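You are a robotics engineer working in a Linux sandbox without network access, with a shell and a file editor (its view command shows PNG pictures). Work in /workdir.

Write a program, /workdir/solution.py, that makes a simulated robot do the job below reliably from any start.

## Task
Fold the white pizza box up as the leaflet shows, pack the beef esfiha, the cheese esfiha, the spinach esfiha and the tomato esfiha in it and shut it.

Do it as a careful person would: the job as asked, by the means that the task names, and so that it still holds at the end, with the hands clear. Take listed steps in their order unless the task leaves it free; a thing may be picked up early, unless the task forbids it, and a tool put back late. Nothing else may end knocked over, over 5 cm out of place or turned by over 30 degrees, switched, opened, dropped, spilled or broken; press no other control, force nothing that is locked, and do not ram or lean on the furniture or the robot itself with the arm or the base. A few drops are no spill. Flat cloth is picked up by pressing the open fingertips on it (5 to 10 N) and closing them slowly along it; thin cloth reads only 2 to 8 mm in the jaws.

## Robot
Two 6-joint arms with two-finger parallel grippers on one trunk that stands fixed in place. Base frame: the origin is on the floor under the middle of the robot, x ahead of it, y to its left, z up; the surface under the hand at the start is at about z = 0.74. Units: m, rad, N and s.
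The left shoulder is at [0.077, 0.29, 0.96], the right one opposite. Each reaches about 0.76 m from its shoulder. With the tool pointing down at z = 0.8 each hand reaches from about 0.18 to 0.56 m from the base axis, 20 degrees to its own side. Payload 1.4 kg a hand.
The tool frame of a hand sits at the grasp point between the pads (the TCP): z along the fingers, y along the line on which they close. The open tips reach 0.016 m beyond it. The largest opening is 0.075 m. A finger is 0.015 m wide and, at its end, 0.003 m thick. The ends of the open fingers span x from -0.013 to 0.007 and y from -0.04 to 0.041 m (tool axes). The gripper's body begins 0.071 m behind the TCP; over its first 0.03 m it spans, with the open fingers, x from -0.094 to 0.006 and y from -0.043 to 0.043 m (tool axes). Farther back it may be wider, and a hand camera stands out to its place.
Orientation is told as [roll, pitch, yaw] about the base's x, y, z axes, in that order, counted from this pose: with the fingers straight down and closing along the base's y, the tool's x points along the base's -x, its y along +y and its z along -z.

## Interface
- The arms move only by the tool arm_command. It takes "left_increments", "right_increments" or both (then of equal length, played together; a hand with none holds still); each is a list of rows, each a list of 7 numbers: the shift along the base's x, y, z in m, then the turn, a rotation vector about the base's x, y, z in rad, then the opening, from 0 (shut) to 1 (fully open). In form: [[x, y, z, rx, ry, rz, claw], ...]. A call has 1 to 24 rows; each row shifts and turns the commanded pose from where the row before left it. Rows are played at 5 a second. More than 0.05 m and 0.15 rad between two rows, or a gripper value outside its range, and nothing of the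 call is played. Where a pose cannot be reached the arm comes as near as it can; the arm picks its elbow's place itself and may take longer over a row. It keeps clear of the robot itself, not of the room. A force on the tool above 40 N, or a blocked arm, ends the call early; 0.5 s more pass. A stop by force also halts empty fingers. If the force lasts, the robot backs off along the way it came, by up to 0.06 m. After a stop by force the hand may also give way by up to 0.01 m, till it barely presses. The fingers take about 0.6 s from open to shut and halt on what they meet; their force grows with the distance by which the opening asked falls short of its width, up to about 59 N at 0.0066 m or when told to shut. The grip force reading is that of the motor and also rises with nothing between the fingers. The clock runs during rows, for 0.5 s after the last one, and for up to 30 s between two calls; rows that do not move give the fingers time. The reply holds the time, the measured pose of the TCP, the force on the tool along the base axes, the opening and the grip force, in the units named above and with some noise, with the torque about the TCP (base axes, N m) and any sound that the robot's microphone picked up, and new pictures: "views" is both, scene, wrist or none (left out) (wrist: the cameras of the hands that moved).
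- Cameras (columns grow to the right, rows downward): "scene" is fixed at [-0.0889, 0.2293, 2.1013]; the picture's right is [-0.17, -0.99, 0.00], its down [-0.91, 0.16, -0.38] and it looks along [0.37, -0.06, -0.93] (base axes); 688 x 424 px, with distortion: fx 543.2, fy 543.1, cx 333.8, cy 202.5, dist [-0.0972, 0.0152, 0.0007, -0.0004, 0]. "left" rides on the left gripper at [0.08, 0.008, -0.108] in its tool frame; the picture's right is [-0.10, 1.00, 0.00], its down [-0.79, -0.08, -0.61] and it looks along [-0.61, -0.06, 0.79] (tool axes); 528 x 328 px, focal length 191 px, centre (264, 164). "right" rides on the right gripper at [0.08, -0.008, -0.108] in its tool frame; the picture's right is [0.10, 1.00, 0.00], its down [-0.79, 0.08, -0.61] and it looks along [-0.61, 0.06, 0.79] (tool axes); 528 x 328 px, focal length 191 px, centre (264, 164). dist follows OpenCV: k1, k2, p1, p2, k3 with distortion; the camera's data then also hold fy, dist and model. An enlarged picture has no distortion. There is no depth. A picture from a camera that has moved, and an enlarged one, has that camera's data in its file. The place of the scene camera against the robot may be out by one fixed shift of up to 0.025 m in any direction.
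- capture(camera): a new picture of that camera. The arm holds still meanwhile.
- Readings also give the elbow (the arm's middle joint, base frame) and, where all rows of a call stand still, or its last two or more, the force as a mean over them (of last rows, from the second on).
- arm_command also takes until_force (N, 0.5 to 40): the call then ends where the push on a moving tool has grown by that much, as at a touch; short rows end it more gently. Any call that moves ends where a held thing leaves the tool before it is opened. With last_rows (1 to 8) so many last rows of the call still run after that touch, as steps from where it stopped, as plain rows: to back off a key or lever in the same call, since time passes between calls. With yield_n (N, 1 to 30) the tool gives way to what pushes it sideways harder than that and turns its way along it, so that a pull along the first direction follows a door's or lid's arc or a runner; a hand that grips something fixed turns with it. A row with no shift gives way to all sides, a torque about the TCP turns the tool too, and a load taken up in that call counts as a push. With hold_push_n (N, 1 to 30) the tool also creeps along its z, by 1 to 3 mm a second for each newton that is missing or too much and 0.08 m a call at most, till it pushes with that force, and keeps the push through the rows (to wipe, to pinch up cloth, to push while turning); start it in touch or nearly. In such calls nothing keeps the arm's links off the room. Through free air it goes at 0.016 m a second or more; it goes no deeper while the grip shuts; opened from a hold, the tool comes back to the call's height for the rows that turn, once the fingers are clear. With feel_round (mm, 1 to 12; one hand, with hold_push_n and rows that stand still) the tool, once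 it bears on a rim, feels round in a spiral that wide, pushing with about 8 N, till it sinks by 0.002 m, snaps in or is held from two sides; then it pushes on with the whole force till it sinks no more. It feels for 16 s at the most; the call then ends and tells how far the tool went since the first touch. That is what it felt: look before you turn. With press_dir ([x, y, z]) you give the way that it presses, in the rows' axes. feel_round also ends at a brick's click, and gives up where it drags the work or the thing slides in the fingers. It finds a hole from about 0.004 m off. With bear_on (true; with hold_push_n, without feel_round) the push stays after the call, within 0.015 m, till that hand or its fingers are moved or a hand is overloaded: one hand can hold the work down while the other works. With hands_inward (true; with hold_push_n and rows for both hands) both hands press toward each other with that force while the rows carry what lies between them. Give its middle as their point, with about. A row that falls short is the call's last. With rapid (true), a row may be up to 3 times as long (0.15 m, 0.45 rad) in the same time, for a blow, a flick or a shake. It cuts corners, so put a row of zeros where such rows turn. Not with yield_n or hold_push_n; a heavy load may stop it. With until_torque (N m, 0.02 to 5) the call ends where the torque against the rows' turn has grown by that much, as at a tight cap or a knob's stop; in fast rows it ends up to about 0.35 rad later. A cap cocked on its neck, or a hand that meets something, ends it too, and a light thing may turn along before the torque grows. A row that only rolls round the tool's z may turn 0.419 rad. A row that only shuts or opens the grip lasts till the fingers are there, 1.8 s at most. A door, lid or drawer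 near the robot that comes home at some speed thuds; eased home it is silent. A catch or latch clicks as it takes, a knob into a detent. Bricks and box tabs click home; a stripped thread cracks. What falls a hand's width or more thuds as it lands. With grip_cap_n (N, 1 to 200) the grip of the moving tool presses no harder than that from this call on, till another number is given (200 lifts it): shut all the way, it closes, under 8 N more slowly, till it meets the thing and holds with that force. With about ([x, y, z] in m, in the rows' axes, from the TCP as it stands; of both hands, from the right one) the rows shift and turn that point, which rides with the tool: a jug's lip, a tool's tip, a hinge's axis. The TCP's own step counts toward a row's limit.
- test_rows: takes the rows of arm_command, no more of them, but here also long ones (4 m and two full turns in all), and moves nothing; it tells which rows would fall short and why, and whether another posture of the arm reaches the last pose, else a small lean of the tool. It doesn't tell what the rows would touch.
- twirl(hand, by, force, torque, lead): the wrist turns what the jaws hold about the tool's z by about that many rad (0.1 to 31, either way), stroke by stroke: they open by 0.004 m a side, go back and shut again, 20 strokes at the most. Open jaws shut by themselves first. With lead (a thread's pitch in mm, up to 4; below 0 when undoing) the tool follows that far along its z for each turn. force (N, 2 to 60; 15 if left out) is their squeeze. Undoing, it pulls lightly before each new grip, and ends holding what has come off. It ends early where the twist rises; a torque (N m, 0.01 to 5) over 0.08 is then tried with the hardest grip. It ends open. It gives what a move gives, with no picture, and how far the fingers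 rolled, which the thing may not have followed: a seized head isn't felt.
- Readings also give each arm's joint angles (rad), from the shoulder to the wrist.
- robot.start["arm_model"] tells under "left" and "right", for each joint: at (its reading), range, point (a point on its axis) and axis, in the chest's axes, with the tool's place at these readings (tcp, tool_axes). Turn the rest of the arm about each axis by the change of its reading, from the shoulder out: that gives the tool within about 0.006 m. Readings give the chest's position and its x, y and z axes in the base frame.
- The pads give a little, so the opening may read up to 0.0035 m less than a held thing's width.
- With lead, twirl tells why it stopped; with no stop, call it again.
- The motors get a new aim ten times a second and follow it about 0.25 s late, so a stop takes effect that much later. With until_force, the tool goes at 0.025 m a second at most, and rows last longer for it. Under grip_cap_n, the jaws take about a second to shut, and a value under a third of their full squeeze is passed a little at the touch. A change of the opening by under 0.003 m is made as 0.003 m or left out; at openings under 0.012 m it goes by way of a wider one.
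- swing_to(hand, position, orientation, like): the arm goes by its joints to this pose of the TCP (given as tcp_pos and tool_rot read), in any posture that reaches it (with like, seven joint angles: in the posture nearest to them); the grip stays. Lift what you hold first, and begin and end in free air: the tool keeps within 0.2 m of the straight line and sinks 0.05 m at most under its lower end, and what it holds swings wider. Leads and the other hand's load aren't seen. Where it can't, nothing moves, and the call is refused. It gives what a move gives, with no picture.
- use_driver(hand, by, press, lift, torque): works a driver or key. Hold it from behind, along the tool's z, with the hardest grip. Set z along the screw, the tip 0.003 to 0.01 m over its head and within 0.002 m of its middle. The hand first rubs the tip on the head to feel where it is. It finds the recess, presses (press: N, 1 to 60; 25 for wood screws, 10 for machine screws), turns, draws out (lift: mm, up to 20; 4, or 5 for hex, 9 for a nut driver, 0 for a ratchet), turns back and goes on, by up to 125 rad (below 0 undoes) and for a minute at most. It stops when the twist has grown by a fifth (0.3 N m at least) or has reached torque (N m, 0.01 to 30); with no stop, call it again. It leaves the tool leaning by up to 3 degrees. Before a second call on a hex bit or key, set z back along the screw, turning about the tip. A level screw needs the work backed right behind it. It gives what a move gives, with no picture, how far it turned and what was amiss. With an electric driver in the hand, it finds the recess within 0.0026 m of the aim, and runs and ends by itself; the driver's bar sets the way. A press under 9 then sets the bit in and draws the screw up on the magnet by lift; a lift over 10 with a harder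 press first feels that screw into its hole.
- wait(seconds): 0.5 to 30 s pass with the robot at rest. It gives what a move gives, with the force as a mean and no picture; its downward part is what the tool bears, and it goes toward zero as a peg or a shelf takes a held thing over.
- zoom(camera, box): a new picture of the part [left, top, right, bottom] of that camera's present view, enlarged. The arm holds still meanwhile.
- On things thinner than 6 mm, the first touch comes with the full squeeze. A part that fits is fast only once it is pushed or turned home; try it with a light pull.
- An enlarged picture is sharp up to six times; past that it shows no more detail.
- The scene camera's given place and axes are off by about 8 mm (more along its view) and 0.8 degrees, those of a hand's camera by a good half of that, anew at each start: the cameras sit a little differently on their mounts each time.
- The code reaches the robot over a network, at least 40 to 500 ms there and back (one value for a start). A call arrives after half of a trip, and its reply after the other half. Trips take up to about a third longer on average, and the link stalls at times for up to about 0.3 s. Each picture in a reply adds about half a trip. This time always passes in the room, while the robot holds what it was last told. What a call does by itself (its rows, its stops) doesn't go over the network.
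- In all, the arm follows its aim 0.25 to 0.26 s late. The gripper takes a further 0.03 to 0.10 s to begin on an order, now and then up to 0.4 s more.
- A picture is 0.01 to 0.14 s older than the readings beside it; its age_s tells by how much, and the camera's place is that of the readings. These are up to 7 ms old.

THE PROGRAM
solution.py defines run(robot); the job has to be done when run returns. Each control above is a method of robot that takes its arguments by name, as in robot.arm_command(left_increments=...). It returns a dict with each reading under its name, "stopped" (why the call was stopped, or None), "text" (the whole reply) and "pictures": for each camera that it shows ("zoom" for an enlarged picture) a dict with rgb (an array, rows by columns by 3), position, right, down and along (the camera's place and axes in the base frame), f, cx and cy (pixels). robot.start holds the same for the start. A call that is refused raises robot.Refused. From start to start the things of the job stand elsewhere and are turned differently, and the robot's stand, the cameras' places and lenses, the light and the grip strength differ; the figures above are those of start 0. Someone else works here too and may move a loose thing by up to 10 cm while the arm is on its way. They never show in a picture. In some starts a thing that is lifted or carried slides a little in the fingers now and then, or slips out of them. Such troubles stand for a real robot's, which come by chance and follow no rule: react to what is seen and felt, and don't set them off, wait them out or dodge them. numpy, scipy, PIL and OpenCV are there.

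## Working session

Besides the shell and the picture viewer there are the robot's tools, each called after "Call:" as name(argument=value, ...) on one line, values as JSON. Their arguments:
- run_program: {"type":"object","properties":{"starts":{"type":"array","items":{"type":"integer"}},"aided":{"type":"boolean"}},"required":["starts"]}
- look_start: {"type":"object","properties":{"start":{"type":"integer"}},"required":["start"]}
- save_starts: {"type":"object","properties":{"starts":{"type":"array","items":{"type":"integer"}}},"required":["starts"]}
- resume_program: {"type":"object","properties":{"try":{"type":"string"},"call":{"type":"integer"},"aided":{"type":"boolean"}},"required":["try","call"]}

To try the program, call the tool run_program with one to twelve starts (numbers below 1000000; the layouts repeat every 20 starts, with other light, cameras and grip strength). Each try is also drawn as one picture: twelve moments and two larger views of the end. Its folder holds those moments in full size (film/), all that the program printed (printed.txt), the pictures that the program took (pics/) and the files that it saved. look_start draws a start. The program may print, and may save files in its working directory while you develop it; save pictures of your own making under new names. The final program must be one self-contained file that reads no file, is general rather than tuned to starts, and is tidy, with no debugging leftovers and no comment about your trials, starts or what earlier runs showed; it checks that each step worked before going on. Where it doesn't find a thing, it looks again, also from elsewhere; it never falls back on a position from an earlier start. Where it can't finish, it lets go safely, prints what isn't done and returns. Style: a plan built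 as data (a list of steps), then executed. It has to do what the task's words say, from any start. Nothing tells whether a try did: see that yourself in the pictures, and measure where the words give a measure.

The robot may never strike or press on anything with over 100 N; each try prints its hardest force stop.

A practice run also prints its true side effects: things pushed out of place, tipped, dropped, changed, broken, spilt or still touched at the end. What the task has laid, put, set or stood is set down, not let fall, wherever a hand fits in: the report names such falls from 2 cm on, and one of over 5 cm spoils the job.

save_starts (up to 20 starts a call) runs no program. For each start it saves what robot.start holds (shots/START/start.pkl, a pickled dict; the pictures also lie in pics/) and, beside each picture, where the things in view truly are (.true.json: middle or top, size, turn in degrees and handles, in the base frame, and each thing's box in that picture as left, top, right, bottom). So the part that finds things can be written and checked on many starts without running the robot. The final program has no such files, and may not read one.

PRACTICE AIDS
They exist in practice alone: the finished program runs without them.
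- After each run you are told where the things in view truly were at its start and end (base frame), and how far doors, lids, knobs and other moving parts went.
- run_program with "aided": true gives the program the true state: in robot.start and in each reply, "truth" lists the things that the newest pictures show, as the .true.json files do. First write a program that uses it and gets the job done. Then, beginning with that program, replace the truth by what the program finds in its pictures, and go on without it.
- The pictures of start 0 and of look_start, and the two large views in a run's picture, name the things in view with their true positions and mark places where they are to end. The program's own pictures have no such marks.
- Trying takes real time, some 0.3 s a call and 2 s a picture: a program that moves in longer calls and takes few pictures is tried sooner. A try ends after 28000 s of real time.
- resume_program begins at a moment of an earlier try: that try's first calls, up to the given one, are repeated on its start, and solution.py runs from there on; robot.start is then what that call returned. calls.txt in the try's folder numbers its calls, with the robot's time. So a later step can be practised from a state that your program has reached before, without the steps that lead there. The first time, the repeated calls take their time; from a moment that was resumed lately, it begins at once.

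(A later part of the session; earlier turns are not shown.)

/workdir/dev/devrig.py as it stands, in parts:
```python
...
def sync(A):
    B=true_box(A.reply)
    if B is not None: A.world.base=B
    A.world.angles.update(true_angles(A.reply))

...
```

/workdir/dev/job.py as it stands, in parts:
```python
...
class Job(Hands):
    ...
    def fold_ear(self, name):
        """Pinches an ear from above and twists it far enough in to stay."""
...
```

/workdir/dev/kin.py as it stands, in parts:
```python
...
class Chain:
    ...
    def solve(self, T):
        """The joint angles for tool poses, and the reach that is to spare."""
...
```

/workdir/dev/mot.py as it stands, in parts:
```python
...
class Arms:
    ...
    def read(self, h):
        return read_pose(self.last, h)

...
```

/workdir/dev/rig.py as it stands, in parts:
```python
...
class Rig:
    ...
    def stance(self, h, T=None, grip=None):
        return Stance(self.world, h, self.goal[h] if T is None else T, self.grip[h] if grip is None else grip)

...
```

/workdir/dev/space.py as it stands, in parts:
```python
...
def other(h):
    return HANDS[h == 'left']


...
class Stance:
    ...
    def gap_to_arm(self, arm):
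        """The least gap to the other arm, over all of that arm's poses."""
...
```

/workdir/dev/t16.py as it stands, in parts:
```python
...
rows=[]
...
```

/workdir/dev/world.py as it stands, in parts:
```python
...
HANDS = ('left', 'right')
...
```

```bash
cd /workdir/dev; cat > dry.py <<'E'
from devrig import *
class Fake:
    def __init__(s,n): s.start=pickle.load(open(f'/workdir/shots/{n}/start.pkl','rb'))
class Dry(DevRig):
    """No robot: the arms do just what they are told."""
    def call(s,name,**kw):
        s.n+=1; s.rows=getattr(s,'rows',[]); s.rows.append((s.n,name,kw,{h:s.aim[h].copy() for h in HANDS}))
        for h in HANDS: s.world.q[h]=s.world.chain[h].solve(s.aim[h])[0]; s.world.read[h]=s.aim[h].copy()
        s.reply={}; return {'stopped':None,'text':''}
    def feel(s,*a): pass
    def see(s,*a): pass
    def mark(s,*a): pass
    def save(s): pass
    def trace(s,tag,h,p,extra):
        if h is None: print(tag,extra)
E
cat > t25.py <<'E'
from dry import *
import glob
A=Dry(Fake(17),resume='/workdir/runs/036_start17/state_86.pkl'); W=A.world
log=pickle.load(open('/workdir/runs/036_start17/log.pkl','rb')); A.reply=log[-1][3]; sync(A)
play=A.play
def spy(paths,**kw):
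    for h,p in paths.items():
        if kw.get('step')==.049:
            S=A.stance(h,np.array([x[0] for x in p]),max(A.grip[h],p[-1][1] or 0)); O=A.stance(other(h))
            print(h,len(p),np.round(S.gap_to_arm(O)*1000)); 
            i=S.gap_to_arm(O).argmin(); d=np.linalg.norm(S.balls[1,i][:,None]-O.balls[1][None],axis=-1)-S.radii[:,None]-O.radii
            print(np.unravel_index(d.argmin(),d.shape),d.min(), np.round(S.T[:,:3,3]*1000)[[0,1,-3,-1]].tolist())
    play(paths,**kw)
A.play=spy
A.fold_ear('fearN')
E
python3 t25.py | cut -c1-250; grep -n -i "meet\|test_rows" t1[5-8].py e1[02].py | cut -c1-200 | head; cat t16.py | head -50 | cut -c1-220
```

```text
plan ('left', [0.44, 0.7], array([  1., -12., -10., 146.]), array([   4.5, -172.1]))
right 10 [49. 47. 43. 37. 36. 49. 44. 56. 80. 80.]
(np.int64(12), np.int64(12)) 0.03619019896967947 [[319.0, 88.0, 861.0], [337.0, 79.0, 852.0], [422.0, -1.0, 809.0], [433.0, -17.0, 773.0]]
left 13 [87. 72. 63. 64. 50. 45. 41. 36. 26. 22. 17. 12. -0.]
(np.int64(7), np.int64(4)) -0.0001342934360171119 [[403.0, 165.0, 803.0], [398.0, 150.0, 809.0], [315.0, 32.0, 886.0], [315.0, 7.0, 833.0]]
e10.py:23:        try: t=robot.test_rows(left_increments=l,right_increments=r)['text']
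from kin import *
import pickle,re
from scipy.optimize import least_squares
np.set_printoptions(precision=1,suppress=True,linewidth=200)
st=pickle.load(open('../shots/17/start.pkl','rb')); C={h:Chain(st,h) for h in('left','right')}
c=pickle.load(open('../runs/021_start17/col.pkl','rb'))
rows=[]
for L,R,d,g,t in c:
    if 'right hand would' in t: continue
    m=re.search(r'\(row (\d+): ([^;]*)',t)
    k,why=(int(m[1]),m[2]) if m else (24,'ok')
    kind='arm' if 'other arm' in why else 'body' if 'body' in why else 'ok'
    def at(r): T=L.copy(); T[:3,3]+=d*.012*(r-3); return T
    if k>3: rows.append((at(k-1),R,g,'free',kind))
    if kind!='ok' and k>3: rows.append((at(k),R,g,kind,kind))
L=np.array([r[0] for r in rows]); R=np.array([r[1] for r in rows]); G=np.array([r[2] for r in rows]); K=np.array([r[3] for r in rows])
FL=C['left'].solve(L)[2]; FR=C['right'].solve(R)[2]
# link, x,y,z,r, pair(0 single,1 mirrored,2 finger)
S0=np.array([(0,0,0,0,55,0),(0,0,0,90,42,0),(0,0,0,180,42,0),(1,0,0,0,50,0),(1,-30,0,90,42,0),(1,-50,0,170,42,0),(1,-60,0,245,48,0),(2,-45,0,0,45,0),(3,0,0,0,42,0),(3,0,0,40,42,0),
    (4,-44,0,-100,36,0),(4,-75,35,-72,22,1),(4,-12,35,-72,22,1),(4,88,6,-117,28,0),(4,40,0,-128,16,0),(4,-35,8,-45,20,2),(4,-3,0,0,14,2)],float)
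link=S0[:,0].astype(int); pair=S0[:,5]; LK=np.repeat(link,np.where(pair>0,2,1))
def centres(F,S,G,mirror):
    out=[]
    for l,s,f in zip(link,S,pair):
        for sg in ((-1,1) if f else (mirror,)):
            p=np.tile(s[:3]/1000,(len(G),1)); p[:,1]=sg*(p[:,1]+(f==2)*G*.0375)
            out.append((F[l][:,:,:3]@p[:,:,None])[...,0]+F[l][:,:,3])
    return np.stack(out,1), np.repeat(S[:,3],np.where(pair>0,2,1))/1000
def dist(a,b): return np.sqrt(np.maximum((a*a).sum(-1)[:,:,None]+(b*b).sum(-1)[:,None]-2*a@b.transpose(0,2,1),0))
def gaps(x):
    S=x[:-5].reshape(-1,4); X0,Z0,Y0,zb,rb=x[-5:]/1000
    a,r=centres(FL,S,G,1); b,_=centres(FR,S,G,-1)
    arm=(dist(a,b)-r[:,None]-r).min((1,2))
    h=LK>=2; ah,rh=a[:,h],r[h]
    e=np.stack([ah[...,0]-X0,np.abs(ah[...,1])-Y0,np.abs(ah[...,2]-Z0+.01)-.01],-1)
    plat=(np.linalg.norm(np.maximum(e,0),axis=-1)+np.minimum(e.max(-1),0)-rh).min(1)
    own=(dist(ah,a[:,LK==0])-rh[:,None]-r[LK==0]).min((1,2))
    foot=(np.linalg.norm(ah-[.06,.3,zb],axis=-1)-rh-rb).min(1)
    return arm*1000,np.minimum(np.minimum(plat,own),foot)*1000,np.argmin([plat,own,foot],0)
x0=np.r_[S0[:,1:5].ravel(),150,880,420,900,60]
def res(x):
    arm,body,_=gaps(x)
    free=K=='free'
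    return np.r_[.15*np.minimum(arm[free],0),.15*np.minimum(body[free],0),np.maximum(arm[K=='arm'],0),np.maximum(body[K=='body'],0),(x-x0)*np.r_[np.full(len(x)-5,.8),.02,.02,.02,.05,.05]]
r=least_squares(res,x0,x_scale=10,max_nfev=40)
print(np.c_[link,r.x[:-5].reshape(-1,4),pair].round(0).astype(int).tolist(),r.x[-5:])
arm,body,w=gaps(r.x); print(np.bincount(w[K=='body']))
for n,v in (('free arm',arm[K=='free']),('free body',body[K=='free']),('hit arm',-arm[K=='arm']),('hit body',-body[K=='body'])): print(n,np.percentile(v,[0,1,3,10,50]))
```

```bash
cd /workdir/dev; cat e10.py | cut -c1-230; python3 - <<'E'
import pickle,collections,re
c=pickle.load(open('../runs/021_start17/col.pkl','rb')); print(len(c)); 
print(collections.Counter(re.sub(r'[\d.]+','#',t)[:150] for *_,t in c).most_common(8))
E
```

```text
def run(robot):
    A=Rig(robot); W=A.world; W.x[:]=0; rng=np.random.default_rng(1); out=[]
    T0={h:read_pose(robot.start,h) for h in HANDS}
    def row(a,b): return [*(b-a)[:3,3].tolist(),*rotvec(b[:3,:3]@a[:3,:3].T).tolist(),g]
    def sample(h,p):
        for _ in range(30):
            R=down(rng.uniform(-130,100) if h=='left' else rng.uniform(-60,140),rng.uniform(0,35) if h=='left' else rng.uniform(0,60),rng.uniform(-180,180) if h=='left' else rng.uniform(0,130))
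            if A.joints_for(h,pose(R,p)) is not None: return pose(R,p)
    for i in range(700):
        g=1. if i%2 else 0.
        if i%5==4:
            h='left'; R=T0['right'].copy(); R[:3,3]=(.3,-.4,1.)
            p=vec(rng.uniform(.36,.42),rng.uniform(-.05,.5),rng.uniform(.76,.82)); d=vec(-1,0,0)
        else:
            R=sample('right',vec(rng.uniform(.3,.5),rng.uniform(-.05,.2),rng.uniform(.755,.8)))
            if R is None: continue
            a=rng.uniform(0,np.pi); d=-vec(np.cos(a),np.sin(a),0); p=R[:3,3]-d*.27+[0,0,rng.uniform(0,.06)]+rng.normal(size=3)*[.02,.02,0]
        L=sample('left',p)
        if L is None: continue
        M=moved(T0['left'],[0,.3,0]); z=[0,0,0,0,0,0,g]
        l=[row(T0['left'],M),z,row(M,L)]+[[*(d*.012).tolist(),0,0,0,g]]*20
        r=[z,row(T0['right'],R)]+[z]*21
        try: t=robot.test_rows(left_increments=l,right_increments=r)['text']
        except robot.Refused as e: t='REFUSED '+str(e)
        out.append((L,R,d,g,t))
    pickle.dump(out,open('col.pkl','wb')); print(len(out)); print(out[0][4][:900]); print(out[3][4][:500])
656
[('every row is in reach', 123), ("left hand would fall short: row #, #, #, #, #, #, #, #, #, #, #, #, #, #, #, #, #, #, #, #, # (row #: the arm would meet the robot's body; short by # ", 57), ("left hand would fall short: row #, #, #, #, #, # (row #: the arm would meet the robot's body; short by # m and # rad; no clear posture reaches the las", 25), ('left hand would fall short: row #, #, #, #, #, # (row #: the arm would meet the other arm; short by # m and # rad; another posture of the arm reaches ', 23), ('left hand would fall short: row #, # (row #: the arm would meet the other arm; short by # m and # rad; another posture of the arm reaches the last pos', 21), ('left hand would fall short: row #,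 #, #, #, #, #, #, #, # (row #: the arm would meet the other arm; short by # m and # rad; another posture of the arm', 20), ("left hand would fall short: row #, #, #, #, # (row #: the arm would meet the robot's body; short by # m and # rad; no clear posture reaches the last p", 19), ('left hand would fall short: row # (row #: the arm would meet the other arm; short by # m and # rad; another posture of the arm reaches the last pose)', 18)]
```

```bash
cd /workdir/dev; wc -l *.py | tail -60; cat b.sh; cat job.py
```

```text
    20 ba.py
    29 ba2.py
    33 devlib.py
    86 devrig.py
    15 dry.py
    17 e1.py
    26 e10.py
    33 e11.py
    15 e12.py
     3 e13.py
    31 e14.py
    26 e15.py
    19 e2.py
    12 e3.py
    19 e4.py
    18 e5.py
    13 e6.py
    28 e7.py
    41 e8.py
    21 e9.py
   229 job.py
   257 job_rock.py
   130 kin.py
    53 model.py
     9 mont.py
    69 mot.py
   144 rig.py
    92 space.py
    18 t1.py
    19 t10.py
     9 t11.py
    17 t12.py
    12 t13.py
    10 t14.py
    48 t15.py
    48 t16.py
    11 t17.py
    15 t18.py
    14 t19.py
    19 t2.py
    14 t20.py
    12 t21.py
     7 t22.py
    12 t23.py
    12 t24.py
    15 t25.py
    26 t3.py
    17 t4.py
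    24 t5.py
    38 t6.py
    23 t7.py
    10 t8.py
    33 t9.py
   237 vis.py
   168 world.py
  2376 total
#!/bin/bash
cd /workdir/dev
cat kin.py model.py vis.py world.py space.py rig.py job.py devlib.py devrig.py "$@" | grep -vE '^from (devrig|kin|vis|model|job|devlib|world|rig|food|seq|space|find) import' > ../solution.py
python3 -m py_compile ../solution.py
from rig import *

CREASE = .34
FLAT = pose(p=UP * CARD / 2)


def lowest_tip(R):
    """The corner of the fingertip that comes down first."""
    return TIP + np.clip(-R[..., 2, :1] * .05, -.006, .006) * vec(1, 0, 0)


def free_edge(name, states):
    """In each state, in the box's axes: the middle of a panel's free edge, the way out to it and the way in which it folds."""
    _, hinge, axis, outline = PANELS[name]
    out = np.cross(UP, axis)
    T = np.array([panel_poses(FLAT, state)[name] for state in states])
    reach = ((outline - hinge[:2]) @ out[:2]).max() - (.003 if name == 'inner' else 0)
    return apply(T, hinge + out * reach), T[:, :3, :3] @ out, T[:, :3, 2]


class Grasp:
    """Ways to set a hand across a hinge of the flat card: a place along it, either way round, tilted across it and along it."""

    def __init__(self, name, along, flip, wedge, lean):
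        self.name, self.along, self.flip, self.wedge, self.lean = name, *(np.asarray(a)[..., None] for a in (along, flip, wedge, lean))
        self.axis = PANELS[name][2]
        self.out = np.cross(UP, self.axis)

    def attitude(self, wedge, lean=None):
        return spin(self.axis, -wedge) @ spin(self.out, self.lean if lean is None else lean) @ np.c_[-self.axis, self.out, -UP] @ spin(UP, 180 * self.flip)

    def finger(self, outward):
        """The point of a fingertip that lies this far outward from the middle of the jaws."""
        return lowest_tip(self.attitude(self.wedge)) + ((1 - 2 * self.flip) * outward)[..., None] * vec(0, 1, 0)

    def poses(self, tips, outward, wedge=None):
        return placed(self.attitude(self.wedge if wedge is None else wedge), self.finger(outward), tips + self.along[..., None] * self.axis)

    def behind(self, states, depth, slope=0):
        """Where a fingertip has to be to push the panel to these states, reaching so deep past its edge."""
        edge, radial, normal = free_edge(self.name, states)
        angle = np.degrees(np.arctan2(radial[:, 2], radial @ self.out) + 1) % 360 - np.degrees(1)
        return edge - normal * CARD / 2 - np.asarray(depth)[..., None] * (spin(self.axis, np.maximum(angle, 90 - self.wedge + slope)) @ self.out)


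class Hands(Rig):
    """What the hands can do with the card."""

    def holds(self, h, us, vs, cloud):
        """The ways in which a hand can press on the card, with their cost."""
        spots = grid(us, vs)
        at = apply(self.world.base, np.c_[spots, np.full(len(spots), CARD / 2)])
        to = at.mean(0) - self.world.chain[h].points[0]
        heading = np.degrees(np.arctan2(to[1], to[0]))
        g = grid(np.arange(-105, 106, 35), (0, 12, 24, 34, 42, 50), (-75, -50, -25, 0, 25, 50, 75))
        g = g[(g[:, 1] > 0) | (g[:, 2] == 0)]
        R = down(heading + g[:, 0], g[:, 1], heading + g[:, 2])
        T = placed(R, lowest_tip(R), at[:, None]).reshape(-1, 4, 4)
        cost = ((g[:, 1] / 70) ** 2 + .1 * (((spots - spots.mean(0)) / (np.ptp(spots, axis=0) / 2)) ** 2).sum(1, keepdims=True)).ravel()
        S = self.stance(h, T, 0)
        cost += squeeze(S.reach, .015) + squeeze(S.body, .012)
        keep = np.argsort(cost)[:1500]
        S = self.stance(h, T[keep], 0)
        return S, cost[keep] + squeeze(S.gap_to_things(cloud), .012)

    def pair(self, h, paths, cost, grip, us, vs, states, push=NONE):
        """Picks one of a working hand's paths, and a pose for the other hand to hold the card down meanwhile, in line with the push."""
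        S = self.stance(h, paths, grip)
        cost = cost + squeeze(S.reach.min(1), .012) + squeeze(S.body.min(1), .01)
        holds, hold_cost = self.holds(other(h), us, vs, self.cloud(*states))
        best = np.inf, 0, 0
        for i in np.argsort(cost)[:40]:
            if cost[i] + hold_cost.min() < best[0]:
                total = cost[i] + hold_cost + squeeze(holds.gap_to_arm(self.stance(h, paths[i], grip)), .02)
                total += np.cross(apply(holds.T, TIP) - apply(paths[i, 0], TIP), self.world.base[:3, :3] @ push)[:, 2] ** 2
                best = min(best, (total.min(), i, total.argmin()))
        return best[0], best[1], holds.T[best[2]]

    def softness(self, h, T, point=TIP):
        """How far a point of the hand gives way upward for each newton: in the motors, and in the links beyond them."""
        ch = self.world.chain[h]
        lever = ch.jacobian(ch.solve(T)[0], apply(T, point))[2] ** 2
        return (lever / STIFFNESS).sum(), lever @ FLEX

    def feel(self, h, T, point, level=TABLE):
        """Lowers a point of the hand onto a level surface to learn how high the hand truly is."""
        give, flex = self.softness(h, T, point)
        T = moved(T, UP * (level + .003 - apply(T, point)[2]))
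        for depth in np.arange(0, .014 + 8 * give, max(4 * give, .001)):
            self.go(h, T, force=-UP * depth / give)
            at = apply(self.world.tool(h), point)
            force = (at[2] - level - .003 + depth) / give
            if force > 4 and force + self.last[h + '_force'][2] > 12:
                self.trace('felt', h, point, vec(depth * 1000, force, (at[2] + force * flex - level) * 1000))
                self.world.touched(h, at, at[2] + force * flex - level)
                return
        raise Trouble('the table is not where it was seen')

    def begin(self, h, T, grip, hold, force):
        """Brings a hand to where it starts its work, and has the other one press the card down."""
        self.travel(**{other(h): (moved(hold, UP * .015), 0), h: (T, grip)})
        self.hold(other(h), hold, force)
        self.see(h)

    def hold(self, h, T, force):
        self.feel(h, T, lowest_tip(T[:3, :3]), TABLE + CARD)
        self.play({h: [(T, None, -UP * force * share) for share in (.2, .4, .6, .8, .9, 1)]})

    def let_go(self, h):
        T, push = self.goal[h], self.push[h]
        self.play({h: [(T, None, push * share) for share in (.6, .3, 0)] + [(moved(T, UP * .015), None, NONE)]})

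    def work(self, h, poses, forces=NONE, grips=None, **kw):
        """Takes a hand through poses and forces given in the box's axes, while the holding hand leans against it."""
        poses = self.in_world(poses.reshape(-1, 4, 4))
        forces = np.broadcast_to(forces, (len(poses), np.shape(forces)[-1]))
        forces = (forces.reshape(-1, 3) @ self.world.base[:3, :3].T).reshape(forces.shape)
        paths = {h: list(zip(poses, np.broadcast_to(grips, len(poses)), forces))}
        held = self.push[other(h)][2]
        if held < -1:
            paths[other(h)] = [(self.goal[other(h)], None, UP * held - f[:3] * (.6, .6, 0)) for f in forces]
        self.play(paths, **kw)

    def prise(self, h, grasp, states, push, lever):
        """Lifts a flat panel: one corner of a fingertip raises its cut edge a little by friction, and the other corner is rolled under it."""
        edge, radial, normal = free_edge(grasp.name, states)
        edge, side = edge - normal * CARD / 2 + grasp.along * grasp.axis, np.sign(grasp.lean)
        corner = TIP + (1 - 2 * grasp.flip) * vec(side[0] * .006, WIDE / 2, 0)
        lifts = np.maximum(CREASE / lever - push * radial[:, 2], 0)

        def poses(at, lean, yaw):
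            return placed(spin(UP, side * yaw) @ grasp.attitude(grasp.wedge, side * lean), corner, at)

        def where():
            return apply(inv(self.in_world(np.eye(4))) @ self.tool(h), corner)
        outside, full = poses(edge[0] + grasp.out * .007, 0, 8)[0], abs(grasp.lean[0])
        self.work(h, moved(outside, UP * .008))
        self.feel(h, self.in_world(outside), corner + (1 - 2 * grasp.flip) * vec(0, .003, 0))
        self.work(h, moved(outside, np.outer((0, 3, 7, 7, 7, 7, 7, 7), -grasp.out / 1000)), np.outer((0, 0, 0, .2, .4, .6, .8, 1), -grasp.out * push) - UP)
        self.trace('in', h, corner, '')
        legs = [(edge[0] + UP * z, [0], [8], lifts[0] * share) for z, share in ((.003, .2), (.0045, .3), (.005, .3))]
        legs += [(edge[0] + UP * .005, full * vec(.3, .65, 1, 1, 1), [8, 8, 8, 2, -4], lifts[0] * .3)]
        legs += [(at, [full], [-4], lift) for at, lift in zip(edge[1:], lifts[1:])]
        lag = 0
        for at, lean, yaw, lift in legs:
            self.work(h, poses(at + UP * lag, vec(*lean), vec(*yaw)), UP * lift - grasp.out * push)
            miss = where() - at
            self.trace('prise', h, corner, np.round(miss * 1000, 1))
            lag = np.clip(lag - .8 * miss[2], -.006, .015)
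            if miss @ grasp.out < -.02:
                self.work(h, poses(at + UP * .03, full, 0))
                return False
        self.work(h, poses(at + np.outer((0, 0, 0, .012), grasp.out), full, 0), np.outer((.6, .3, 0, 0), -grasp.out * push))
        return True

    def trace(self, *a):
        pass


class Job(Hands):
    def raise_side(self, name):
        s, W = np.sign(PANELS[name][1][0]), self.world
        g = grid((-.05, -.025, 0, .025, .05), (0, 1), (5, 10, 15), (-15, 15))
        angles = np.r_[12:151:6]
        states = [{name: a} for a in angles]
        depth = np.interp(angles, (12, 45), (.005, .012))
        ways = Grasp(name, *g.T)
        tips = ways.behind(states[::5] + states[-1:], .008)
        paths = self.in_world(np.concatenate([Grasp(name, *(g * (1, 1, 1, 0)).T).poses(tips[:, :1], WIDE / 2), ways.poses(tips, WIDE / 2)], 1))
        cost = .3 * (g[:, 0] / .1) ** 2 + ((g[:, 2] - 12) / 20) ** 2
        plans = [(*self.pair(h, paths, cost, WIDE, -s * vec(0, .02, .04), (-.06, -.03, 0, .03, .06), states[12::5], ways.out * 13), h) for h in HANDS]
        cost, i, hold, h = min(plans, key=lambda plan: plan[0])
        self.trace('plan', None, None, (h, [round(float(p[0]), 2) for p in plans], g[i] * (1000, 1, 1, 1), apply(inv(W.base) @ hold, TIP)[:2] * 1000))
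        grasp = Grasp(name, *g[i])
        self.begin(h, moved(paths[i, 0], W.base[:3, :3] @ grasp.out * .008 + UP * .035), WIDE, hold, 26)
        if not self.prise(h, grasp, [{name: a} for a in (0, 11, 17, 24, 31, 37)], 13, .048):
            raise Trouble('slipped')
        _, radial, normal = free_edge(name, states)
        poses = grasp.poses(grasp.behind(states, depth), WIDE / 2)
        forces = normal * np.interp(angles, (12, 30, 130, 150), (0, 7, 7, 11))[:, None] - radial * np.interp(angles, (12, 20, 60), (0, 4, 0))[:, None]
        self.work(h, moved(poses[0], grasp.out * .01 - UP * .002))
        self.work(h, poses, forces)
        self.trace('over', h, grasp.finger(WIDE / 2)[0], '')
        self.call('wait', seconds=8)
        self.trace('waited', h, grasp.finger(WIDE / 2)[0], '')
        self.work(h, poses[:8:-1], forces[:8:-1] * np.linspace(1, 0, len(poses) - 9)[:, None])
        self.work(h, moved(poses[9], UP * .035))
        self.let_go(other(h))
        W.doubt(.002, .5, **{name: (86, 6), 'fear' + name[-1]: (-15, 12), 'bear' + name[-1]: (-15, 12)})
        self.see(h)

    def fold_ear(self, name):
        """Pinches an ear from above and twists it far enough in to stay."""
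        W, (side, hinge, axis, _) = self.world, PANELS[name]
        s, end = np.sign(hinge[:2])

        def poses(ways, angles):
            flip, lean, first, last = ways.T
            grasp = spin(UP, lean) @ np.c_[(0, s, 0), -UP, (-s, 0, 0)] @ spin(UP, 180 * flip)
            grasp = placed(grasp, TIP, vec(s * .118, hinge[1] + end * .035, 0))
            ear = turn_about(hinge, axis, np.radians(first[:, None] + np.outer(last - first, angles)))
            return panel_poses(FLAT, {side: 85})[side] @ ear @ grasp[:, None]
        g = grid((0, 1), (-24, -12, 0, 12, 24), (-10, 5, 20), (135, 146))
        paths = self.in_world(poses(g, np.linspace(0, 1, 7)))
        cost = (g[:, 1] / 40) ** 2 + ((g[:, 2] + 10) / 40) ** 2 + (g[:, 3] < 140) * .5
        cost += squeeze(self.stance('left', paths, .003).gap_to_things(self.cloud(leave=[name]), .045).min(1), .003)
        plans = [(*self.pair(h, paths, cost, .003, (-.06, 0, .06), (-.175, -.125, -.06, 0, .06), [{name: 130}]), h) for h in HANDS]
        cost, i, hold, h = min(plans, key=lambda plan: plan[0])
        self.trace('plan', None, None, (h, [round(float(p[0]), 2) for p in plans], g[i], apply(inv(W.base) @ hold, TIP)[:2] * 1000))
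        path, swing = poses(g[i:i + 1], np.linspace(0, 1, 15))[0], .035 * np.sin(np.radians(g[i, 2] - W.angles[name]))
        over = moved(path[0], vec(s * swing / 2, 0, 0))
        self.begin(h, self.in_world(moved(over, UP * .05)), .03 + abs(swing), hold, 18)
        self.work(h, np.array([over, path[0]]), grips=(.03 + abs(swing), .012))
        self.work(h, path[0], grips=0)
        self.trace('pinched', h, TIP, self.last[h + '_opening'] * 1000)
        self.work(h, path[:5])
        self.trace('ear', h, TIP, '')
        self.work(h, path[5:])
        self.trace('ear', h, TIP, '')
        self.call('wait', seconds=4)
        self.work(h, path[:7:-1])
        self.work(h, path[8], grips=.025)
        self.work(h, moved(path[8], UP * .05))
        self.let_go(other(h))
        W.doubt(.002, .5, **{name: (80, 12), side: (None, 4)})
        self.see(h)

    def see(self, *cameras):
        return self.look(*cameras)
```

```bash
cd /workdir/dev; cat rig.py; cat space.py
```

```text
from space import *

STIFFNESS = vec(165, 305, 280, 15.5, 14, 10)
FLEX = vec(.06, .06, .06, .5, .5, .5) * DEG
NONE = vec(0, 0, 0)
PARK = {'left': pose(down(20), [.27, .45, .98]), 'right': pose(down(-20), [.27, -.42, .96])}


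class Trouble(Exception):
    pass


class Rig:
    """Moves the hands to true poses and keeps the world model up to date."""

    def __init__(self, robot):
        self.robot, self.last = robot, robot.start
        self.world = World(robot.start)
        self.aim = {h: read_pose(robot.start, h) for h in HANDS}
        self.goal = {h: self.aim[h].copy() for h in HANDS}
        self.grip = dict.fromkeys(HANDS, WIDE)
        self.push = dict.fromkeys(HANDS, vec(0, 0, 0))
        self.things = np.zeros((0, 3))

    def call(self, name, **kw):
        reply = getattr(self.robot, name)(**kw)
        if 'left_tcp_pos' in reply:
            self.last = reply
            self.world.note(reply)
        return reply

    def rebase(self, h):
        self.aim[h], self.goal[h], self.push[h] = self.world.read[h].copy(), self.world.tool(h), vec(0, 0, 0)

    def command(self, h, T, force):
        """The pose to ask for so that the soft arm truly gets to T and there presses with its fingertips."""
        ch = self.world.chain[h]
        true = ch.solve(T)[0]
        give = ch.jacobian(true, apply(T, TIP))[:len(force)].T @ force / STIFFNESS
        return T @ inv(ch.forward(true)) @ ch.forward(self.world.command_for(h, true) + give)

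    def play(self, paths, step=.03, turn=.12, **kw):
        """paths: hand -> list of (true pose, opening or None, force), played together."""
        rows = {h: [] for h in paths}
        for points in zip(*paths.values()):
            legs = {}
            for h, (T, grip, force) in zip(paths, points):
                aim, grip = self.command(h, T, vec(*force)), self.grip[h] if grip is None else grip
                legs[h] = aim[:3, 3] - self.aim[h][:3, 3], rotvec(aim[:3, :3] @ self.aim[h][:3, :3].T), self.grip[h], grip
                self.aim[h], self.goal[h], self.grip[h], self.push[h] = aim, T, grip, vec(*force)
            n = int(max(max(np.linalg.norm(s) / step, np.linalg.norm(r) / turn) for s, r, _, _ in legs.values())) + 1
            for h, (s, r, g0, g1) in legs.items():
                rows[h] += [[*(s / n).tolist(), *(r / n).tolist(), float(np.clip((g0 + (g1 - g0) * (i + 1) / n) / WIDE, 0, 1))] for i in range(n)]
        for i in range(0, len(rows[h]), 24):
            reply = self.call('arm_command', **{h + '_increments': r[i:i + 24] for h, r in rows.items()}, **kw)
            if reply['stopped'] or 'out of reach' in reply['text']:
                for h in rows:
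                    self.rebase(h)
                raise Trouble(reply['stopped'] or 'a pose is out of reach')

    def go(self, h, T, grip=None, force=NONE, **kw):
        self.play({h: [(T, grip, force)]}, **kw)

    def tool(self, h):
        """The true pose of a tool, with the bending of the links under its load."""
        ch, T = self.world.chain[h], self.world.tool(h)
        J = ch.jacobian(ch.solve(T)[0], apply(T, TIP))
        bend = -J @ (FLEX * (J[:len(self.push[h])].T @ self.push[h]))
        return placed(rot(bend[3:]) @ T[:3, :3], TIP, apply(T, TIP) + bend[:3])

    def stance(self, h, T=None, grip=None):
        return Stance(self.world, h, self.goal[h] if T is None else T, self.grip[h] if grip is None else grip)

    def cloud(self, *states, leave=()):
        """What stands up from the table: the card as it is and in these other states, and the other things."""
        W = self.world
        pts = np.vstack([card_cloud(W.base, {**W.angles, **state}, leave) for state in ({},) + states] + [self.things])
        return cKDTree(pts[pts[:, 2] > TABLE + 2 * CARD])

    def route(self, h, start, T, grip, arm):
        """Poses that lead from start to T (up, over by the joints, down) past the other arm, or None."""
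        ch, cloud = self.world.chain[h], self.cloud()
        ends = []
        for end in (start, T):
            home = unit((ch.points[0] - end[:3, 3]) * (1, 1, 0))
            steps = [(0, 0)] + [(up, back) for up in (.03, .065, .11, .17, .25) for back in (0, .3, .7)]
            shifts = np.array([up * (UP + back * home) for up, back in steps])
            S = Stance(self.world, h, moved(end, shifts), grip)
            room = np.minimum(S.own, S.gap_to_arm(arm))
            if end is T and room[0] < -.006:
                return None
            free = room > min(room[0], .003) - .003
            free[0] = S.gap_to_things(cloud, tips=-1)[0] > .02
            ends.append([(S.T[i], S.q[i], np.linalg.norm(shifts[i]) + steps[i][1] * .1, room[i]) for i in np.flatnonzero(free)])
        park = ch.solve(PARK[h])[0]
        ways = [(ca + cb + .3 * len(via), [qa] + via + [qb], min(ra, rb)) for _, qa, ca, ra in ends[0] for _, qb, cb, rb in ends[1] for via in ([], [park])]
        best = np.inf, None
        for cost, stops, room in sorted(ways, key=lambda way: way[0])[:120]:
            if cost > best[0]:
                break
            q = np.vstack([np.linspace(p, r, int((np.abs(r - p) / (.07, .07, .1, .13, .13, .14)).max()) + 2)[1:] for p, r in zip(stops, stops[1:])])
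            S = Stance(self.world, h, None, grip, np.r_[stops[:1], q])
            gap = min(S.body.min(), S.gap_to_arm(arm).min())
            if gap > min(room, .005) - .003:
                things = S.gap_to_things(cloud, tips=-1).min()
                cost += squeeze(max(gap, 0), .02) * .2 + squeeze(things, .02)
                if things > .003 and cost < best[0]:
                    best = cost, list(S.T) + [T]
        return best[1]

    def travel(self, **targets):
        """Takes hands to (pose, opening), one after the other, parking one or both in between where they would meet."""
        parks = [[]] + [[(h, (PARK[h], None)) for h in hands] for hands in (HANDS[:1], HANDS[1:], HANDS, HANDS[::-1])]
        for moves in [park + list(targets.items())[::order] for park in parks for order in (1, -1)[:len(targets)]]:
            at, grips, paths = dict(self.goal), dict(self.grip), []
            for h, (T, grip) in moves:
                grip = grips[h] if grip is None else grip
                path = self.route(h, at[h], T, max(grips[h], grip), self.stance(other(h), at[other(h)], grips[other(h)]))
                if path is None or self.push[h].any():
                    break
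                paths.append({h: [(p, grip if i else None, NONE) for i, p in enumerate(path)]})
                at[h], grips[h] = T, grip
            else:
                for path in paths:
                    self.play(path, step=.049, turn=.149)
                return
        raise Trouble('no clear way for the hands')

    def picture(self, camera):
        return self.world.view(camera, self.call('capture', camera=camera)['pictures'][camera])

    def look(self, *cameras, tries=1):
        self.call('wait', seconds=.5)
        fit = self.world.fit([self.picture(c) for c in cameras], tries)
        if fit.share > .5:
            self.world.accept(fit)
        return fit

    def in_world(self, T):
        """Poses given in the box's axes (z from the table) as poses in the base frame."""
        return moved(self.world.base, -UP * CARD / 2) @ T

    def at(self, u, v, z, R, point=TIP):
        return self.in_world(placed(R, point, vec(u, v, z)))
from world import *

TIP = vec(0, 0, .016)
WIDE = .075
ARM_BALLS = [(1, 0, 0, 56), (1, 0, 90, 42), (1, 0, 180, 42), (2, 0, 264, 50), (2, -31, 354, 41), (2, -50, 434, 41), (2, -58, 510, 49),
             (3, -109, 586, 47), (4, -57, 582, 44), (4, -59, 622, 35)]
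HAND_BALLS = vec((-41, 0, -102, 28), (-79, 39, -77, 16), (-79, -39, -77, 16), (-9, 33, -64, 17), (-9, -33, -64, 17), (85, 0, -117, 26), (39, 0, -127, 10)) / 1000
FINGER_BALLS = vec((-38, 13, -43, 12), (-2, 3, -3, 13)) / 1000
PLATFORM = vec(-.3, -.44, .847), vec(.185, .44, .867)


def other(h):
    return HANDS[h == 'left']


def hand_points(opening, step=.011):
    """Points on the skin of a hand, in tool coordinates."""
    pts = []
    for part in hand_shapes(opening):
        for a, b, c in part[ConvexHull(part).simplices]:
            n = int(max(np.linalg.norm(e) for e in (a - b, b - c, c - a)) / step) + 1
            pts += [a + (b - a) * i / n + (c - a) * j / n for i in range(n + 1) for j in range(n + 1 - i)]
    pts = np.array(pts)
    return pts[np.unique(np.round(pts / step), axis=0, return_index=True)[1]]


def _card_points(step=.005):
    pts = {}
    for name, (_, _, _, outline) in PANELS.items():
        lo, hi = outline.min(0) + 1e-4, outline.max(0) - 1e-4
        flat = grid(*[np.linspace(a, b, int((b - a) / step) + 2) for a, b in zip(lo, hi)], [0])
        pts[name] = flat[inside(outline, flat)]
    return pts


CARD_POINTS = _card_points()


def card_cloud(base, angles, leave=()):
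    poses = panel_poses(base, angles)
    return np.vstack([apply(poses[k], pts) for k, pts in CARD_POINTS.items() if k not in leave])


class Stance:
    """An arm at some true tool poses (or true joint angles): how much room it has there, in m."""

    def __init__(self, world, h, T=None, opening=0., q=None):
        ch = world.chain[h]
        q, spare = ch.solve(T) if q is None else (q, np.inf)
        told = world.command_for(h, q)
        self.q, self.T, self.opening = q, ch.forward(q), opening
        limits = .1 * np.minimum(told - ch.range[:, 0], ch.range[:, 1] - told).min(-1)
        self.reach = np.minimum(np.minimum(spare, ch.solve(ch.forward(told))[1]), limits)
        F = ch.frames(np.stack([q, told]))
        fingers = [(x, s * (y + opening / 2), z, r) for x, y, z, r in FINGER_BALLS for s in (-1, 1)]
        hand = np.r_[HAND_BALLS, fingers]
        arm = [apply(F[j] @ inv(ch.upright[j]), ch.stack[1] + vec(x, 0, z) / 1000) for j, x, z, _ in ARM_BALLS]
        self.balls = np.concatenate([np.stack(arm, -2), apply(F[5] @ ch.tool, hand[:, :3])], -2)
        self.radii = np.r_[[r / 1000 for *_, r in ARM_BALLS], hand[:, 3]]
        wrist, r = self.balls[..., 7:, :], self.radii[7:]
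        platform = np.linalg.norm(wrist - np.clip(wrist, *PLATFORM), axis=-1) - r
        shoulder = np.linalg.norm(wrist[..., None, :] - self.balls[..., None, :2, :], axis=-1) - r[:, None] - self.radii[:2]
        self.body = np.minimum(platform, shoulder.min(-1)).min((0, -1))
        self.own = np.minimum(self.reach, self.body)

    def gap_to_arm(self, arm):
        """The least gap to the other arm, over all of that arm's poses."""
        gaps = []
        for mine, theirs in zip(self.balls, arm.balls):
            b = theirs.reshape(-1, 3)
            d = np.sqrt(np.maximum(dot(mine, mine)[..., None] + dot(b, b) - 2 * mine @ b.T, 0))
            gaps.append(((d - np.resize(arm.radii, len(b))).min(-1) - self.radii).min(-1))
        return np.minimum(*gaps)

    def gap_to_things(self, cloud, tips=.025, most=.03):
        """The least gap to a cloud of points and, but for the fingertips, to the table."""
        skin = hand_skin(round(self.opening, 3))
        pts = apply(self.T, skin)
        gap = (pts[..., skin[:, 2] < TIP[2] - tips, 2] - TABLE - CARD).min(-1)
        gap = np.minimum(gap, (self.balls[0, ..., :10, 2] - self.radii[:10] - TABLE).min(-1))
        if cloud.n:
            gap = np.minimum(gap, cloud.query(pts, distance_upper_bound=most)[0].min(-1) - .003)
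            gap = np.minimum(gap, (cloud.query(self.balls[0, ..., 4:10, :], distance_upper_bound=.1)[0] - self.radii[4:10]).min(-1))
        return np.minimum(gap, most)


hand_skin = lru_cache(None)(hand_points)


def squeeze(gap, wanted):
    """A cost that rises as a gap falls under what is wanted, steeply once it is gone."""
    return np.maximum(1 - gap / wanted, 0) ** 2 + np.maximum(-gap, 0) * 1000
```

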